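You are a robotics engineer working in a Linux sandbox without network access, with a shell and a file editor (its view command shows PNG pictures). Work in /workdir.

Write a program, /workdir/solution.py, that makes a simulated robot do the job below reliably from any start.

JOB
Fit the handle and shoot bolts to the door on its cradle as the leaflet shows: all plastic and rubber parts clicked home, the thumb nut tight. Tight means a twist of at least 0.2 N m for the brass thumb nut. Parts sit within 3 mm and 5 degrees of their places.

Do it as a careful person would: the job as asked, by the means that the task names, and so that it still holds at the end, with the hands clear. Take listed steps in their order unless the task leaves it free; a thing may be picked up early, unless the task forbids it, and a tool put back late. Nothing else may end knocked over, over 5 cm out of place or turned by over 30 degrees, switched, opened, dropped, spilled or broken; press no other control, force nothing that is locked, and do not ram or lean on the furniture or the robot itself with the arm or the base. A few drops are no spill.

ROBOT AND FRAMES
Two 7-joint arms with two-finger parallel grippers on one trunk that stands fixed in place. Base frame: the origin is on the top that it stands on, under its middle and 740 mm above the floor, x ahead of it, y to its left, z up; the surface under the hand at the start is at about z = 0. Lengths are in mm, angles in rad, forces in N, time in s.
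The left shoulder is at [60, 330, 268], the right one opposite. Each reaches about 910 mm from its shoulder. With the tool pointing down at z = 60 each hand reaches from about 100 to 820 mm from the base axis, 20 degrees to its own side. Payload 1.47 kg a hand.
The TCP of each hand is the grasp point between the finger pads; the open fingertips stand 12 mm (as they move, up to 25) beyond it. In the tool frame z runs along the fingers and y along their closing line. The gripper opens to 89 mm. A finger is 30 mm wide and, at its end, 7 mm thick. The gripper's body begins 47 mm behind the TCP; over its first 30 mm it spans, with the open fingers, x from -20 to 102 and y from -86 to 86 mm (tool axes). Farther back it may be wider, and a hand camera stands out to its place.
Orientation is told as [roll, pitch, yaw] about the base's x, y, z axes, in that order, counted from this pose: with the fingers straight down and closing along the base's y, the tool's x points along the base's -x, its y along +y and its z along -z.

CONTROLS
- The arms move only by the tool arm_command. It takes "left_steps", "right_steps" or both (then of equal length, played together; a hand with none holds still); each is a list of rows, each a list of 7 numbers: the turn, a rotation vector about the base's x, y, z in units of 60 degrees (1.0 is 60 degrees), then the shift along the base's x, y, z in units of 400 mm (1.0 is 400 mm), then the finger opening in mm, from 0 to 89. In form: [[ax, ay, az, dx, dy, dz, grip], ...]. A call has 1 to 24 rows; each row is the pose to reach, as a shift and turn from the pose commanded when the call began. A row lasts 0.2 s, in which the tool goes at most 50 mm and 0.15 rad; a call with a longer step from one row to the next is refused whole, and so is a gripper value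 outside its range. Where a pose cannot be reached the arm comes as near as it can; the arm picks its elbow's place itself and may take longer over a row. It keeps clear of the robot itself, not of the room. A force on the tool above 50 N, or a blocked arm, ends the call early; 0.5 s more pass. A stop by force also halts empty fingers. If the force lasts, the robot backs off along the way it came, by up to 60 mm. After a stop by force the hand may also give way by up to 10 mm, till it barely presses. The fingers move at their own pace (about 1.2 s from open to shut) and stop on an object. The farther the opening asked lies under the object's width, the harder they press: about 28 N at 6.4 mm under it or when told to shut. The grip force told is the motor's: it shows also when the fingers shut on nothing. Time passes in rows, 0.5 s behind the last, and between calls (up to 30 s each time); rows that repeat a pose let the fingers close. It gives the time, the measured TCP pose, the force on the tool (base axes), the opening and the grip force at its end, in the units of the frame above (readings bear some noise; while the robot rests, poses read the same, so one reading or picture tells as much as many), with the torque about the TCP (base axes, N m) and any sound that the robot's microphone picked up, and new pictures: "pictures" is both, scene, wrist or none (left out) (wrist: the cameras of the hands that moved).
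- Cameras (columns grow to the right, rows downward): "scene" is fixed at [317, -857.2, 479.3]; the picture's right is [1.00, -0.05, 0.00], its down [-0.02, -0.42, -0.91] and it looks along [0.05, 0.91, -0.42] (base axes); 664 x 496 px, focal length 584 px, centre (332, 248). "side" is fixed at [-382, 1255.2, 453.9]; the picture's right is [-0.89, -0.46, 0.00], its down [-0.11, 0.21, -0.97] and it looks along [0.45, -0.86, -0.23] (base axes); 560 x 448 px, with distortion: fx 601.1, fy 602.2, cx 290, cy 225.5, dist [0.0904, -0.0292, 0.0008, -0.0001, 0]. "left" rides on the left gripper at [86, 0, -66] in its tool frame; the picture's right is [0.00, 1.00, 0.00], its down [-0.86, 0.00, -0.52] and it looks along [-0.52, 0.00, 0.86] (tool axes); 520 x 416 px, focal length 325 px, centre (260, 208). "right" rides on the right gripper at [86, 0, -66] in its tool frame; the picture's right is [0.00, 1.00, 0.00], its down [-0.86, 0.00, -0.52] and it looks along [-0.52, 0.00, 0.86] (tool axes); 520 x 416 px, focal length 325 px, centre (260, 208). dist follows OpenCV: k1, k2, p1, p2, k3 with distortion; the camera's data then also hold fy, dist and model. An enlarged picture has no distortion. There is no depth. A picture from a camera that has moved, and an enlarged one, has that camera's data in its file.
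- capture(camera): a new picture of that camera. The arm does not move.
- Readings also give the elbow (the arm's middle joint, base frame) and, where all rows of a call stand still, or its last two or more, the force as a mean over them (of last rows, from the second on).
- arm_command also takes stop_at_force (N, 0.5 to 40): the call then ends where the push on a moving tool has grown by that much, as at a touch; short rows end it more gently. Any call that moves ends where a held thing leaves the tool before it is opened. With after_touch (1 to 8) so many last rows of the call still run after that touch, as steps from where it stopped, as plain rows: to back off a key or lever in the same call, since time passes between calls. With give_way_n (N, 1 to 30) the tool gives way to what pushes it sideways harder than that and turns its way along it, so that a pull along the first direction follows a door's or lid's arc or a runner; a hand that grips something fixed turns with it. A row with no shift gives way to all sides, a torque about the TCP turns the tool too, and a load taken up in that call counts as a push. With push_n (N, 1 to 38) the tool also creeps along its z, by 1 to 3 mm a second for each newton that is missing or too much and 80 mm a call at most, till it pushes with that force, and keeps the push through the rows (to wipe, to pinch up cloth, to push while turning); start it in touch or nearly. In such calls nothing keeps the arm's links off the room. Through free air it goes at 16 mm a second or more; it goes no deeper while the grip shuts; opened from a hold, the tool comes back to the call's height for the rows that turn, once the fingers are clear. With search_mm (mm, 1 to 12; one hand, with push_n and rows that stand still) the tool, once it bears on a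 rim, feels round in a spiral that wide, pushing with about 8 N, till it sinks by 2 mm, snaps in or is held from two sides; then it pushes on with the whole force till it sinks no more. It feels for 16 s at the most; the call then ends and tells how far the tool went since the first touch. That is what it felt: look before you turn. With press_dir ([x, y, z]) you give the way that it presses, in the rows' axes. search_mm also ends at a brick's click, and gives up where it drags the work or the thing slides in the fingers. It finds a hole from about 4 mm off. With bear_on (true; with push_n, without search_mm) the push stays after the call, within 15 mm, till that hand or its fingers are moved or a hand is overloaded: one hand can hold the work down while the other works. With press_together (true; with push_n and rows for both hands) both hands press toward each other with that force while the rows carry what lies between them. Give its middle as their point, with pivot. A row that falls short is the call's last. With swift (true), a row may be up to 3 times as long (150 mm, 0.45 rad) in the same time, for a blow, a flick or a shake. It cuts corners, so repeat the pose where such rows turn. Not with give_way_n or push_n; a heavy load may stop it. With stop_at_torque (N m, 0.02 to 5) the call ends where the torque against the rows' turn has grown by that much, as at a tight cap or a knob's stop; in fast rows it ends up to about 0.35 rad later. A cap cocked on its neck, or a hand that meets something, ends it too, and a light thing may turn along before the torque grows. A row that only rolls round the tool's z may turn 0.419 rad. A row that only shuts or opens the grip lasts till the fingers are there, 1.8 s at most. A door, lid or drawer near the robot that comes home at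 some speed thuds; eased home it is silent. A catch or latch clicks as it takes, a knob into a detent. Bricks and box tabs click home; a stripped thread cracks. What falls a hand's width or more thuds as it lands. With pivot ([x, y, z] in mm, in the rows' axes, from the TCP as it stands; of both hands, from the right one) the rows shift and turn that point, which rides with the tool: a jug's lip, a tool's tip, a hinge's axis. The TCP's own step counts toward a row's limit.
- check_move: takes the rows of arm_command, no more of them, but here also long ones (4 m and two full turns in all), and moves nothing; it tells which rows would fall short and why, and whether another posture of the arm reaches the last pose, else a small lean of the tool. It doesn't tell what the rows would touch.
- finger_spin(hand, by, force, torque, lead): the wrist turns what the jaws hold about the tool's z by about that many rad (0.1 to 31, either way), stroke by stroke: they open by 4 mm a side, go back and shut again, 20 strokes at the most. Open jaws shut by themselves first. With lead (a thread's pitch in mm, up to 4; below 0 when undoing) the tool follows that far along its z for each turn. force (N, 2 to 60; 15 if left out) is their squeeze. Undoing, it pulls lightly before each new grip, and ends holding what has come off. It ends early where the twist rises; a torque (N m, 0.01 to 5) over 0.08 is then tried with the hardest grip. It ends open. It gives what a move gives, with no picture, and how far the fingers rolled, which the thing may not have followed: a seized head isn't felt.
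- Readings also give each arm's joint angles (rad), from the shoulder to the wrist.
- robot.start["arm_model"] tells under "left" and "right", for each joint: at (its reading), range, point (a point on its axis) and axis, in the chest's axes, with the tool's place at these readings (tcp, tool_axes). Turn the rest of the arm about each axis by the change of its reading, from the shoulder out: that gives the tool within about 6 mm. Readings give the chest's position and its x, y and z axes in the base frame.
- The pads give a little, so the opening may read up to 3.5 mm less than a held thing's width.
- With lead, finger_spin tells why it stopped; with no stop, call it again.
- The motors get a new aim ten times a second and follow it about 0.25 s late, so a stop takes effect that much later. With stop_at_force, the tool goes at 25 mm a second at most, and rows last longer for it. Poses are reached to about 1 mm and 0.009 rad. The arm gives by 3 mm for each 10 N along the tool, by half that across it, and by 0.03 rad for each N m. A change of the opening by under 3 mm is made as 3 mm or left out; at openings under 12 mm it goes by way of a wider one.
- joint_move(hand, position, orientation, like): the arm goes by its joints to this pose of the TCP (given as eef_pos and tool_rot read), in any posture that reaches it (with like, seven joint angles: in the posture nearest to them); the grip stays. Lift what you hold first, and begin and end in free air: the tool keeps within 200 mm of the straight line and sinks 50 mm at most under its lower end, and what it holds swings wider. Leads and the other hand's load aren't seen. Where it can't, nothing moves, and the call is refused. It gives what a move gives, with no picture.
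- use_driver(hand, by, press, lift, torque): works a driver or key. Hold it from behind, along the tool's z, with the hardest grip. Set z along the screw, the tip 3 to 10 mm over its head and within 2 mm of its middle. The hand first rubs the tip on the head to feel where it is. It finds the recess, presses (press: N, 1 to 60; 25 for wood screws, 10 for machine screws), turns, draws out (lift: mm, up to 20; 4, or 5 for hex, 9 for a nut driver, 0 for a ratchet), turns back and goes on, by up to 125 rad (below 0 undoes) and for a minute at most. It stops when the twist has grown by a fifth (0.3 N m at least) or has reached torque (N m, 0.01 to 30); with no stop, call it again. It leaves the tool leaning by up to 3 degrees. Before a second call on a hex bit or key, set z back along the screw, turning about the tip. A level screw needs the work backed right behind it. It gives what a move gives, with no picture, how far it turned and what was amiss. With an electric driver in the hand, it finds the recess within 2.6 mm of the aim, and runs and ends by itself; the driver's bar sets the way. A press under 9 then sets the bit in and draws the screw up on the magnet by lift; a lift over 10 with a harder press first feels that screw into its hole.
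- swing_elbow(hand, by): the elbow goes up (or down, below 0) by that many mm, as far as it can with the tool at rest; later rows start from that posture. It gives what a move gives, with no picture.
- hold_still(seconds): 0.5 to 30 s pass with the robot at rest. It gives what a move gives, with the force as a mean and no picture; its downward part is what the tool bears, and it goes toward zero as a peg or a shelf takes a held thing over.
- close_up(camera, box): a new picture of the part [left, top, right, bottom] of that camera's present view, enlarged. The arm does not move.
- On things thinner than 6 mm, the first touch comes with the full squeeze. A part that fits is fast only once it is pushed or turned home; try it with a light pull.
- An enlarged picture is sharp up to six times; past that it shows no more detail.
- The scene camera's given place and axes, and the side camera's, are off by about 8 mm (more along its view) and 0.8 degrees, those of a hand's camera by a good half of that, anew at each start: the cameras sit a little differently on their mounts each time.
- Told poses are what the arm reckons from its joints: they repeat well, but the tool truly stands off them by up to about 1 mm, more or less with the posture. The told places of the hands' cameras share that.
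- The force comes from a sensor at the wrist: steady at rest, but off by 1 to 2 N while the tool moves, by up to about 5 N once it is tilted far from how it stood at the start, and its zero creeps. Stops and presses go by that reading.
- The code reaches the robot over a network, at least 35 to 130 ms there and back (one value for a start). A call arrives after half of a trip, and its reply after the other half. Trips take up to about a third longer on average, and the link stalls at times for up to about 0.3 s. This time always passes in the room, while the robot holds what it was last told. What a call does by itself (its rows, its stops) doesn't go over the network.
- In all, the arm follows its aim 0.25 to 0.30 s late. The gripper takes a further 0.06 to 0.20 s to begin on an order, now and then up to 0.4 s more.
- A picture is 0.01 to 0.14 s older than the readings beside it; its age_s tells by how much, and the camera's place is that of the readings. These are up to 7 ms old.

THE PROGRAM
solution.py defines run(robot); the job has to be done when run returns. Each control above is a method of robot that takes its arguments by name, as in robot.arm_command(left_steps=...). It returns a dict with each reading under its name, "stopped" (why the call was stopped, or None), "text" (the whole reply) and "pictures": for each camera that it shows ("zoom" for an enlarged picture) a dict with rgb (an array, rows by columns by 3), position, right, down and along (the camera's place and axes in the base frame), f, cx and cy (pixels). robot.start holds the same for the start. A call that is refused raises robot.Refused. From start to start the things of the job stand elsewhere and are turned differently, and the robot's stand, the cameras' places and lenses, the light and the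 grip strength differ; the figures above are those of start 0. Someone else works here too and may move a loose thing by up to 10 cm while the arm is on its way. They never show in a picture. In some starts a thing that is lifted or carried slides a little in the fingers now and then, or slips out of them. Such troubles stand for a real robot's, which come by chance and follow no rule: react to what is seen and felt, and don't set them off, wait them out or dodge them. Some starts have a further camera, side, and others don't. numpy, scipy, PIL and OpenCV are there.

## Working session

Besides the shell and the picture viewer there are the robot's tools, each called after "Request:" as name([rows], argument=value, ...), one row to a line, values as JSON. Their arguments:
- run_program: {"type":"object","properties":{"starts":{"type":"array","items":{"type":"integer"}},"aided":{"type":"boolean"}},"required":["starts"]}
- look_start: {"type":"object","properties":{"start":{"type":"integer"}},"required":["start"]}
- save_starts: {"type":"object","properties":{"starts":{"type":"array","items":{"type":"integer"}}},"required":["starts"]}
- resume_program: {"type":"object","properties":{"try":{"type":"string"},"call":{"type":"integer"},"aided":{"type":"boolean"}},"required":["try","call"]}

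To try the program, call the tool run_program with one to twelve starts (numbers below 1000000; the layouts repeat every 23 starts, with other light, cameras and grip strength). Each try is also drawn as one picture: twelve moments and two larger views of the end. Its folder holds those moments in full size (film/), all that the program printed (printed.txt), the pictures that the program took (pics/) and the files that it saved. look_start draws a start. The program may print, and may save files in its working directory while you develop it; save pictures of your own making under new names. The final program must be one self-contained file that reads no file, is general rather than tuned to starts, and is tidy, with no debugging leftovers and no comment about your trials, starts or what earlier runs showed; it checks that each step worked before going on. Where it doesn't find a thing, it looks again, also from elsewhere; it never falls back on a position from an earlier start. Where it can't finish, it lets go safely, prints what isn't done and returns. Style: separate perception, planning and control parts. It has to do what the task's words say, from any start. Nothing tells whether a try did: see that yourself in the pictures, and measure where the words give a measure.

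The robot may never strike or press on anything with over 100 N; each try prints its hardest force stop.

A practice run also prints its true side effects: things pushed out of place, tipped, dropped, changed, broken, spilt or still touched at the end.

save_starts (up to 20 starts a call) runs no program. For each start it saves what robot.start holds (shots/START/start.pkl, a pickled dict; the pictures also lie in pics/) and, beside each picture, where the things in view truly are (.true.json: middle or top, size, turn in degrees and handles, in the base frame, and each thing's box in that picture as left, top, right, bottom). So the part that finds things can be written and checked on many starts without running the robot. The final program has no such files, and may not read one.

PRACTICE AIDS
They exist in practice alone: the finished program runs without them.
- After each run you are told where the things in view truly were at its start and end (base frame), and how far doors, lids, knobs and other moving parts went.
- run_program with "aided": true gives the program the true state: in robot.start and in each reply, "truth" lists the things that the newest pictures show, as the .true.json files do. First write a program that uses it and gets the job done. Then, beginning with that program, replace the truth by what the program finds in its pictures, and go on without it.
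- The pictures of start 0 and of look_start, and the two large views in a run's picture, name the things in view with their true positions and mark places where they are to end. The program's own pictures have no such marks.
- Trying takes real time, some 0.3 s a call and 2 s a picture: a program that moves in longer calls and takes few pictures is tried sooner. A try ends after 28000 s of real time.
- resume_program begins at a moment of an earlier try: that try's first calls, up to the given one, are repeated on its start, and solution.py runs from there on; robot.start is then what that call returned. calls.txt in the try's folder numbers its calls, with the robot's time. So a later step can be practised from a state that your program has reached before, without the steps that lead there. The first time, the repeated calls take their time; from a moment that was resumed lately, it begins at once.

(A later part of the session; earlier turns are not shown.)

```bash
cd /workdir && wc runs/020_start0/out.txt && cut -c1-230 runs/020_start0/out.txt | head -150
```

```text
  951 14511 99731 runs/020_start0/out.txt
#1 t1.9 joint  l 434.3,390.9,301.3 -0.028,-0.002,1.442 F0.5,0.0,0.0 g88.8/0  
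#2 t3.6 joint  l 356.1,551.3,321.1 -0.019,0.012,2.77 F0.4,0.0,-0.2 g88.8/0  
#3 t5.3 joint  l 209.8,659.6,330.1 0.002,-0.002,-2.095 F0.1,0.0,0.2 g88.8/0  
#4 t7.4 joint  r 429.7,-426.3,315.3 0.005,0.004,-0.785 F0.1,-0.5,-0.1 g88.8/0  
#5 t9.3 joint  r 209.4,-660.4,329.6 0.0,0.002,-1.575 F0.4,-0.2,0.3 g88.8/0  
#6 t11.9 joint  r 415.8,-449.1,376.5 -0.011,0.274,-0.826 F0.3,-0.1,0.2 g88.8/0  
#7 t13.4 joint  r 392.6,-148.8,419.6 0.0,0.55,0.0 F0.5,-0.5,0.3 g88.8/0  
  > find_door [440.0 -150.0 0.0 y0.0 t0.0] = Fit([448.6 110.0 8.7 y0.7 t0.3] s0.74 n607) f001_find_door
#12 t16.0 arm_c  r 392.9,-149.3,418.8 0.0,0.548,0.002 F0.1,-0.5,0.4 g0.0/17  
== calibrate right [448.6 110.0 8.7 y0.7 t0.3]
#13 t17.7 joint  r 397.1,73.7,228.9 0.0,0.255,0.262 F0.1,-0.2,0.3 g0.0/18  
  > find_door [448.6 110.0 0.0 y0.0 t0.0] = Fit([450.4 113.7 4.8 y0.9 t0.4] s0.45 n744) f002_find_door
#15 t22.1 joint  r 447.6,95.4,229.8 0.0,0.251,-2.616 F0.2,-0.3,-0.1 g0.0/18  
  > find_door [448.6 110.0 0.0 y0.0 t0.0] = Fit([441.3 108.9 9.8 y0.7 t0.7] s0.76 n686) f003_find_door
#17 t24.5 joint  r 399.3,172.7,211.5 -0.004,-0.052,-1.307 F0.3,-0.2,0.0 g0.0/18  
  > find_door [448.6 110.0 0.0 y0.0 t0.0] = Fit([443.7 109.2 9.8 y0.5 t0.4] s0.86 n509) f004_find_door
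#19 t26.0 joint  r 291.4,157.5,174.1 0.005,-0.349,-0.527 F0.0,0.2,0.1 g0.0/18  
  > find_door [448.6 110.0 0.0 y0.0 t0.0] = Fit([446.9 110.6 5.2 y0.8 t0.9] s0.50 n675) f005_find_door
  mount [ 0.41  0.21 -0.25] [-1.31 -4.11  3.68] [445.3 112.0 0.0 y1.1 t0.0] spread 3.94
#21 t27.8 joint  r 401.3,103.5,230.5 0.0,0.25,-0.786 F-0.1,0.0,0.7 g0.0/18  
  > find_door [445.3 112.0 0.0 y0.0 t0.0] = Fit([442.3 110.3 2.7 y0.9 t0.4] s0.76 n631) f006_find_door
#23 t33.3 joint  r 445.8,70.2,229.6 -0.002,0.246,2.618 F0.4,-0.1,0.4 g0.0/17  
  > find_door [445.3 112.0 0.0 y0.0 t0.0] = Fit([446.1 109.6 4.7 y0.9 t0.2] s0.80 n666) f007_find_door
#25 t35.5 joint  r 397.2,-6.9,210.9 -0.003,-0.053,1.309 F0.9,-0.3,0.2 g0.0/18  
  > find_door [445.3 112.0 0.0 y0.0 t0.0] = Fit([444.3 107.4 3.5 y1.0 t0.4] s0.83 n633) f008_find_door
#27 t40.4 joint  r 345.3,216.9,173.8 -0.002,-0.349,-1.043 F0.3,-0.2,0.1 g0.0/17  
  > find_door [445.3 112.0 0.0 y0.0 t0.0] = Fit([442.1 112.0 1.8 y0.7 t0.4] s0.79 n648) f009_find_door
  mount [0.44 0.27 0.28] [-0.78 -3.52  7.51] [444.4 109.6 0.0 y0.4 t0.0] spread 0.86
  < calibrate [444.4 109.6 0.0 y0.4 t0.0] 1.8s
#29 t41.5 arm_c  r 344.7,216.2,203.6 -0.002,-0.347,-1.043 F0.1,0.1,-0.4 g0.0/18  
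#30 t43.3 joint  r 498.2,-146.7,339.5 -0.351,0.057,-0.993 F0.5,-0.2,-0.4 g0.0/17  
#31 t45.1 joint  r 360.6,-389.9,448.9 0.002,0.548,-0.782 F0.4,-0.3,0.2 g0.0/17  
#32 t46.0 arm_c  r 361.7,-389.7,418.6 -0.002,0.552,-0.791 F0.3,-0.3,0.1 g0.0/18  
#37 t48.2 arm_c  l 209.8,659.9,329.8 0.002,-0.002,-2.095 F-0.2,0.0,-0.1 g0.0/23  
== calibrate left [444.4 109.6 0.0 y0.4 t0.0]
#38 t50.1 joint  r 209.6,-660.2,329.6 0.002,-0.002,-1.573 F0.2,0.3,0.3 g0.0/18  
#39 t52.7 joint  l 447.0,477.1,334.5 -0.045,0.113,-2.597 F0.1,0.1,-0.3 g0.0/22  
#40 t54.4 joint  l 471.5,108.2,341.1 -0.003,0.25,3.14 F-0.1,0.6,-0.1 g0.0/22  
#41 t56.5 arm_c  l 473.7,109.1,231.2 0.0,0.248,-3.14 F-0.3,0.2,0.2 g0.0/23  
  > find_door [444.4 109.6 0.0 y0.0 t0.0] = Fit([441.9 110.9 -10.2 y0.5 t0.6] s0.66 n742) f010_find_door
#43 t58.4 arm_c  l 473.5,108.7,260.5 0.0,0.249,-3.14 F0.3,0.2,-0.2 g0.0/22  
#44 t62.9 joint  l 416.6,110.7,230.5 0.005,0.251,0.002 F0.1,-0.4,-0.1 g0.0/23  
  > find_door [444.4 109.6 0.0 y0.0 t0.0] = Fit([448.0 107.2 -10.7 y0.6 t0.3] s0.68 n753) f011_find_door
#46 t64.9 joint  l 291.0,110.7,174.5 0.0,-0.349,0.005 F0.5,0.3,0.1 g0.0/23  
  > find_door [444.4 109.6 0.0 y0.0 t0.0] = Fit([450.5 107.0 -5.8 y1.1 t0.3] s0.51 n729) f012_find_door
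#48 t67.1 joint  l 335.2,1.6,174.1 0.002,-0.349,0.782 F0.1,0.3,0.2 g0.0/23  
  > find_door [444.4 109.6 0.0 y0.0 t0.0] = Fit([452.0 113.3 -7.1 y0.3 t0.5] s0.72 n759) f013_find_door
  mount [ 0.26 -0.04  0.11] [  2.21   1.69 -10.48] [444.8 109.0 0.0 y0.4 t0.0] spread 2.86
#50 t69.6 joint  l 420.1,96.5,230.5 0.0,0.251,0.527 F0.1,0.0,0.0 g0.0/23  
  > find_door [444.8 109.0 0.0 y0.0 t0.0] = Fit([445.1 109.1 -0.9 y0.4 t0.4] s0.69 n735) f014_find_door
#52 t70.7 arm_c  l 419.8,96.2,260.4 0.0,0.25,0.527 F-0.2,0.2,-0.1 g0.0/23  
#53 t74.6 joint  l 472.7,108.5,261.0 0.001,0.25,3.141 F0.3,0.4,0.2 g0.0/22  
#54 t75.6 arm_c  l 472.3,107.3,230.4 0.0,0.25,3.139 F0.0,0.3,0.5 g0.0/23  
  > find_door [444.8 109.0 0.0 y0.0 t0.0] = Fit([445.0 109.3 -0.1 y0.4 t0.6] s0.67 n737) f015_find_door
#56 t78.8 joint  l 398.3,191.7,211.9 0.0,-0.054,-1.043 F0.3,0.2,-0.3 g0.0/23  
  > find_door [444.8 109.0 0.0 y0.0 t0.0] = Fit([445.1 108.7 -0.6 y0.3 t0.2] s0.71 n594) f016_find_door
#58 t79.9 arm_c  l 398.7,192.0,242.3 0.002,-0.054,-1.045 F0.1,0.3,-0.1 g0.0/23  
#59 t84.4 joint  l 404.2,-39.5,204.3 0.003,-0.351,1.307 F0.2,0.1,0.2 g0.0/23  
#60 t85.2 arm_c  l 404.4,-38.6,175.5 0.0,-0.349,1.309 F0.1,0.1,0.3 g0.0/22  
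  > find_door [444.8 109.0 0.0 y0.0 t0.0] = Fit([444.7 110.2 -1.8 y0.4 t0.2] s0.76 n713) f017_find_door
  mount [0.44 0.06 0.03] [  1.64   2.93 -11.41] [444.9 109.2 0.0 y0.5 t0.0] spread 0.97
  < calibrate [444.9 109.2 0.0 y0.5 t0.0] 2.0s
#62 t88.5 joint  l 372.6,160.6,418.3 0.0,0.545,0.002 F-0.1,-0.2,-0.3 g0.0/23  
#67 t90.8 joint  l 350.5,457.3,418.8 -0.003,0.55,1.042 F-0.2,-0.3,-0.2 g0.0/22  
  > best_fit [271.0 127.2 0.0 y0.0 t0.0] = Fit([274.1 124.9 0.0 y-0.3 t0.0] s0.50 n2405) f018_best_fit f019_best_fit
  > best_fit [550.0 68.9 0.0 y0.0 t0.0] = Fit([551.5 66.0 0.1 y-1.2 t0.0] s0.60 n233) f020_best_fit f021_best_fit
  > best_fit [556.0 700.9 0.0 y4.6 t0.0] = Fit([572.1 704.8 -0.0 y0.2 t0.0] s0.04 n74) f022_best_fit f023_best_fit
  > best_fit [400.1 553.9 0.0 y0.0 t0.0] = Fit([314.3 674.6 -0.1 y0.0 t0.0] s0.87 n170) f024_best_fit f025_best_fit
  > best_fit [303.1 -174.1 0.0 y0.0 t0.0] = Fit([302.0 -174.7 0.1 y-0.0 t0.0] s0.62 n978) f026_best_fit f027_best_fit
  > best_fit [294.0 314.9 0.0 y22.9 t0.0] = Fit([392.7 411.9 0.0 y0.1 t0.0] s0.73 n471) f028_best_fit f029_best_fit
  scan 12.3s: shoot bolt 0.75 [393, 389, 19] t0; shoot bolt 0.73 [393, 435, 19] t0; crank 0.68 [224, 416, 8] t0; bolt guide 0.71 [222, -318, 7] t90; bolt guide 0.72 [381, -268, 7] t90; bolt guide 0.72 [423, -319, 7] t90; bolt guid
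done: look at the bench
== fit_part handle B[259.1 124.9 12.0 y-90.3 t0.0]
== inspect handle@[293.5 500.1 -0.0 y21.0 t0.4]
#72 t109.2 joint  l 320.9,505.8,201.9 -0.002,0.252,1.306 F-0.2,0.0,-0.1 g0.0/23  
  > pose_from_one [293.5 500.1 -0.0 y21.0 t0.4] = Fit([295.9 500.4 -0.0 y21.3 t0.2] s0.72 n248) f030_pose_from_one share (0.89) misfit 2.5
  < inspect True 0.6s
== is_seated handle@[295.9 500.4 -0.0 y21.3 t0.2] B[259.1 124.9 12.0 y-90.3 t0.0]
  < is_seated False 0.0s
  < route (0.49 Grip(l [296.1 500.5 78.5 y-68.7 t179.8] w8/24 room53.0 hold[0.0, 0.0, 53.0] -> [295.9 500.4 -0.0 y21.3 t0.2]) Grip(l [259.1 124.9 91.0 y179.7 t180.0] w8/17 room44.0 hold[0.0, -0.0, 53.0] -> [259.1 124.9 12.5 y-90.3
== pick handle@[295.9 500.4 -0.0 y21.3 t0.2] Grip(l [296.1 500.5 78.5 y-68.7 t179.8] w8/24 room53.0 hold[0.0, 0.0, 53.0] -> [295.9 500.4 -0.0 y21.3 t0.2])
#74 t111.8 joint  l 295.7,500.6,132.2 0.002,0.004,1.941 F0.3,0.3,0.1 g0.0/23  
#75 t113.2 arm_c  l 295.8,500.6,133.4 0.002,0.003,1.939 F0.3,0.3,0.0 g24.0/0  
  > fit [295.9 500.4 -0.0 y21.3 t0.2] = Fit([295.1 500.6 0.0 y21.2 t0.1] s0.73 n393) f031_fit share (0.76) misfit 1.0
#77 t116.1 arm_c {'stop_at_force': 5} l 295.9,500.8,77.4 0.002,-0.004,1.948 F-0.2,0.1,0.2 g24.0/0  
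#78 t117.5 arm_c  l 295.9,501.0,78.3 0.0,-0.004,1.948 F0.1,0.3,2.2 g8.0/28  
#79 t118.4 arm_c  l 294.8,500.6,108.3 0.004,-0.004,1.948 F0.3,0.4,-2.1 g8.0/28  
  < pick True 0.1s
== place Grip(l [259.1 124.9 91.0 y179.7 t180.0] w8/17 room44.0 hold[0.0, -0.0, 53.0] -> [259.1 124.9 12.5 y-90.3 t0.0]) ()
#80 t119.5 arm_c  l 295.2,500.8,173.4 0.002,-0.004,1.948 F0.5,0.3,-1.8 g8.0/28  
#81 t121.1 joint  l 347.0,305.0,181.6 0.005,-0.002,0.969 F0.1,0.4,-1.8 g8.0/28  
#82 t122.7 joint  l 259.1,124.5,190.9 -0.002,-0.002,-0.005 F0.5,0.3,-1.5 g8.0/28  
#83 t124.5 arm_c  l 259.2,125.8,125.8 0.004,0.002,-0.003 F0.3,0.2,-1.5 g8.0/28  
  > pose_in_hand [259.1 126.1 47.5 y-90.2 t0.3] = Fit([263.4 126.0 40.4 y-90.2 t1.1] s0.65 n293) f032_pose_in_hand share (0.55) misfit 9.1
  < placement Grip(l [253.3 125.0 97.8 y179.8 t179.0] w8/17 room49.6 hold[-0.1, -5.3, 59.8] -> [259.1 124.9 12.5 y-90.3 t0.0]) 0.0s
#85 t125.5 arm_c  l 259.6,125.1,156.3 0.004,0.0,-0.005 F0.4,0.0,-1.9 g8.0/28  
#86 t126.4 joint  l 253.2,124.4,162.5 0.005,-0.016,-0.003 F0.0,0.1,-2.0 g8.0/27  
#87 t127.2 arm_c  l 253.9,125.3,133.9 -0.003,-0.016,-0.004 F0.2,0.3,-1.7 g8.0/28  
  > pose_in_hand [259.6 124.9 48.6 y-90.3 t0.2] = Fit([259.3 124.8 48.6 y-90.3 t0.3] s0.61 n292) f033_pose_in_hand share (0.64) misfit 0.5
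  > fit [274.1 124.9 0.0 y-0.3 t0.0] = Fit([275.4 123.8 0.1 y0.1 t0.0] s0.63 n386) f034_fit
  seat shift [ 1.26 -1.12  0.  ]
== lower left [255.1 123.9 97.9 y179.8 t179.2] Grip(l [253.3 125.0 97.8 y179.8 t179.0] w8/17 room49.6 hold[-0.1, -5.3, 59.8] -> [259.1 124.9 12.5 y-90.3 t0.0])
#89 t128.4 arm_c  l 255.1,124.2,132.4 -0.002,-0.014,-0.004 F0.2,0.0,-2.2 g8.0/28  
#90 t131.1 arm_c {'stop_at_force': 3} l 255.7,123.7,99.1 0.002,-0.019,-0.002 F0.6,0.2,-0.4 g8.0/28 STOP 9 (left hand): F 
  < lower True 0.0s
#91 t132.3 arm_c  l 254.7,123.7,99.0 0.002,-0.019,-0.002 F0.0,0.4,-0.1 g17.6/0  
#92 t133.3 arm_c  l 255.2,123.6,154.1 0.005,-0.017,-0.002 F0.3,-0.1,0.2 g17.6/0  
  > best_fit [260.4 123.8 12.0 y-90.3 t0.0] = Fit([261.3 124.2 12.1 y-89.7 t0.1] s0.64 n389) f035_best_fit share (0.77) misfit 1.7
== is_seated handle@[261.3 124.2 12.1 y-89.7 t0.1] B[259.1 124.9 12.0 y-90.3 t0.0]
  > fit [274.1 124.9 0.0 y-0.3 t0.0] = Fit([275.8 123.9 0.1 y0.1 t0.0] s0.63 n345) f036_fit
  seat shift [ 1.71 -1.09  0.  ]
  < is_seated True 0.1s
done: put the handle into its nest
== clear_cradle
#94 t135.3 joint  l 317.0,126.2,298.9 -0.002,0.548,0.002 F-0.2,0.3,0.0 g17.6/0  
  scan 1.7s: shoot bolt 0.75 [393, 389, 19] t0; shoot bolt 0.73 [393, 435, 19] t0; crank 0.68 [224, 416, 8] t0; bolt guide 0.71 [222, -318, 7] t90; bolt guide 0.72 [381, -268, 7] t90; bolt guide 0.72 [423, -319, 7] t90; bolt guide
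#99 t139.2 joint  l 487.3,110.0,319.2 -0.002,0.55,0.002 F-0.3,0.5,-0.1 g17.6/0  
  > find_door [444.9 109.2 0.0 y0.0 t0.0] = Fit([444.6 109.4 -0.1 y0.5 t0.6] s0.77 n638) f037_find_door
  > best_fit [444.9 109.2 0.0 y0.5 t0.0] = Fit([444.6 109.3 -0.0 y0.5 t0.8] s0.77 n638) f038_best_fit
== carry_door [274.1 124.9 52.0 y-0.3 t0.0]
#104 t144.4 joint  l 448.1,288.5,92.5 0.0,-0.187,-3.129 F0.1,-0.3,-0.2 g17.6/0  
#105 t146.9 joint  r 478.5,-447.8,217.0 -0.007,0.003,-0.784 F0.3,0.0,0.4 g0.0/18  
#106 t149.4 joint  r 447.1,-70.3,90.1 0.0,0.014,0.009 F0.5,-0.3,1.0 g0.0/17  
#107 t151.4 arm_c  l 448.1,288.1,92.4 0.0,-0.188,-3.131 F0.2,-0.3,-0.2 g17.6/0 r 446.4,-69.1,89.7 0.0,0.014,0.009 F0.3,-0.1,0.6 g18.0/0  
  > fit [444.6 109.3 -0.0 y0.5 t0.8] = Fit([444.4 109.4 -0.2 y0.6 t0.7] s0.71 n292) f039_fit
  > fit [444.6 109.3 -0.0 y0.5 t0.8] = Fit([444.3 109.5 0.3 y0.5 t0.7] s0.77 n291) f040_fit
#110 t154.9 arm_c {'stop_at_force': 6} l 446.9,288.7,32.0 0.0,-0.188,-3.131 F-0.1,0.0,0.3 g17.6/0 r 446.2,-70.6,31.1 0.0,0.016,0.009 F0.2,0.2,0.8 g18.0/0  
#111 t156.3 arm_c  l 447.6,288.3,32.1 0.0,-0.189,-3.134 F-0.3,-0.9,0.0 g2.0/24 r 446.2,-70.3,31.1 0.002,0.014,0.007 F1.0,1.3,1.1 g2.0/25  
#112 t157.1 arm_c  l 446.6,288.6,43.2 0.002,-0.19,-3.133 F-0.3,-2.1,-2.9 g2.0/25 r 446.2,-70.0,42.5 0.002,0.016,0.009 F0.7,1.9,-3.0 g2.0/25  
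#113 t158.8 arm_c  l 448.3,288.0,144.9 0.0,-0.189,-3.134 F0.0,-1.5,-3.0 g2.0/24 r 446.6,-70.6,143.7 0.002,0.012,0.005 F0.9,1.7,-2.4 g2.0/25  
#114 t160.8 arm_c  l 278.9,303.7,143.3 0.002,-0.176,3.135 F-0.6,-3.4,-2.4 g2.0/25 r 272.3,-54.7,143.0 0.003,0.002,-0.009 F0.9,4.2,-2.5 g2.0/25  
  > fit [274.1 124.9 112.0 y-0.3 t0.0] = Fit([273.2 124.2 111.9 y-0.2 t0.7] s0.67 n351) f041_fit f042_fit
#117 t164.5 arm_c {'stop_at_force': 8} l 279.2,304.2,88.5 0.002,-0.178,3.135 F0.1,-1.4,-2.5 g2.0/24 r 273.3,-54.0,89.8 -0.002,-0.001,-0.005 F2.5,1.5,-1.3 g2.0/25 STOP 14 (right hand): F 
#118 t165.6 arm_c {'stop_at_force': 8} l 279.1,303.5,86.6 0.002,-0.178,3.135 F-0.1,-0.4,-2.1 g2.0/25 r 273.3,-54.4,89.6 -0.004,-0.001,-0.005 F2.2,0.8,-0.6 g2.0/25 STOP 2 (right hand): F 
#119 t166.8 arm_c  l 279.4,304.6,85.8 -0.007,-0.169,3.135 F0.0,0.1,-0.2 g18.0/0 r 273.2,-54.5,89.6 -0.004,-0.001,-0.005 F0.2,0.0,0.6 g18.0/0  
#120 t168.1 arm_c  l 279.0,304.6,156.1 -0.007,-0.168,3.136 F0.3,0.4,-0.2 g18.0/0 r 272.8,-55.4,160.2 -0.002,-0.001,-0.005 F0.1,-0.2,0.3 g18.0/0  
#121 t169.8 joint  l 320.6,466.6,239.9 -0.049,-0.075,-2.023 F0.0,-0.3,-0.6 g18.0/0  
#122 t171.5 joint  l 209.7,660.2,330.7 0.0,0.0,-0.786 F0.3,0.3,-0.6 g18.0/0  
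#123 t174.1 joint  r 315.9,126.2,370.9 0.002,0.55,-0.002 F0.5,0.0,0.6 g18.0/0  
  > find_door [274.1 124.9 52.0 y0.0 t0.0] = Fit([273.9 125.3 53.0 y0.1 t0.3] s0.81 n663) f043_find_door
  > best_fit [274.1 124.9 52.0 y-0.3 t0.0] = Fit([273.8 125.3 52.9 y0.1 t0.4] s0.81 n663) f044_best_fit
done: lay the door on the cradle
== fit_part bush B[259.1 124.9 58.0 y-0.3 t0.0] <bound method _wrapm.<locals>.g of <<run_path>.Fitter object at 0x7f4e56a71be0>>
== inspect bush@[456.6 -161.4 5.0 y-0.0 t0.0]
#128 t177.2 joint  r 464.8,-163.0,117.8 0.0,0.25,-0.262 F0.4,-0.1,0.1 g18.0/0  
  > pose_from_one [456.6 -161.4 5.0 y-0.0 t0.0] = Fit([457.8 -162.4 5.1 y0.0 t0.1] s0.93 n191) f045_pose_from_one share (1.00) misfit 1.6
  < inspect True 0.2s
== is_seated bush@[457.8 -162.4 5.1 y0.0 t0.1] B[259.1 124.9 58.0 y-0.3 t0.0]
  < is_seated False 0.0s
  < route (1.01 Grip(r [457.8 -156.4 30.6 y90.0 t179.9] w26/37 room5.0 hold[-0.0, 6.0, 0.0] -> [457.8 -162.4 5.1 y0.0 t0.1]) Grip(r [259.1 130.9 86.1 y89.7 t180.0] w26/35 room2.5 hold[-0.0, 6.0, 0.0] -> [259.1 124.9 60.5 y-0.3 t0.
```

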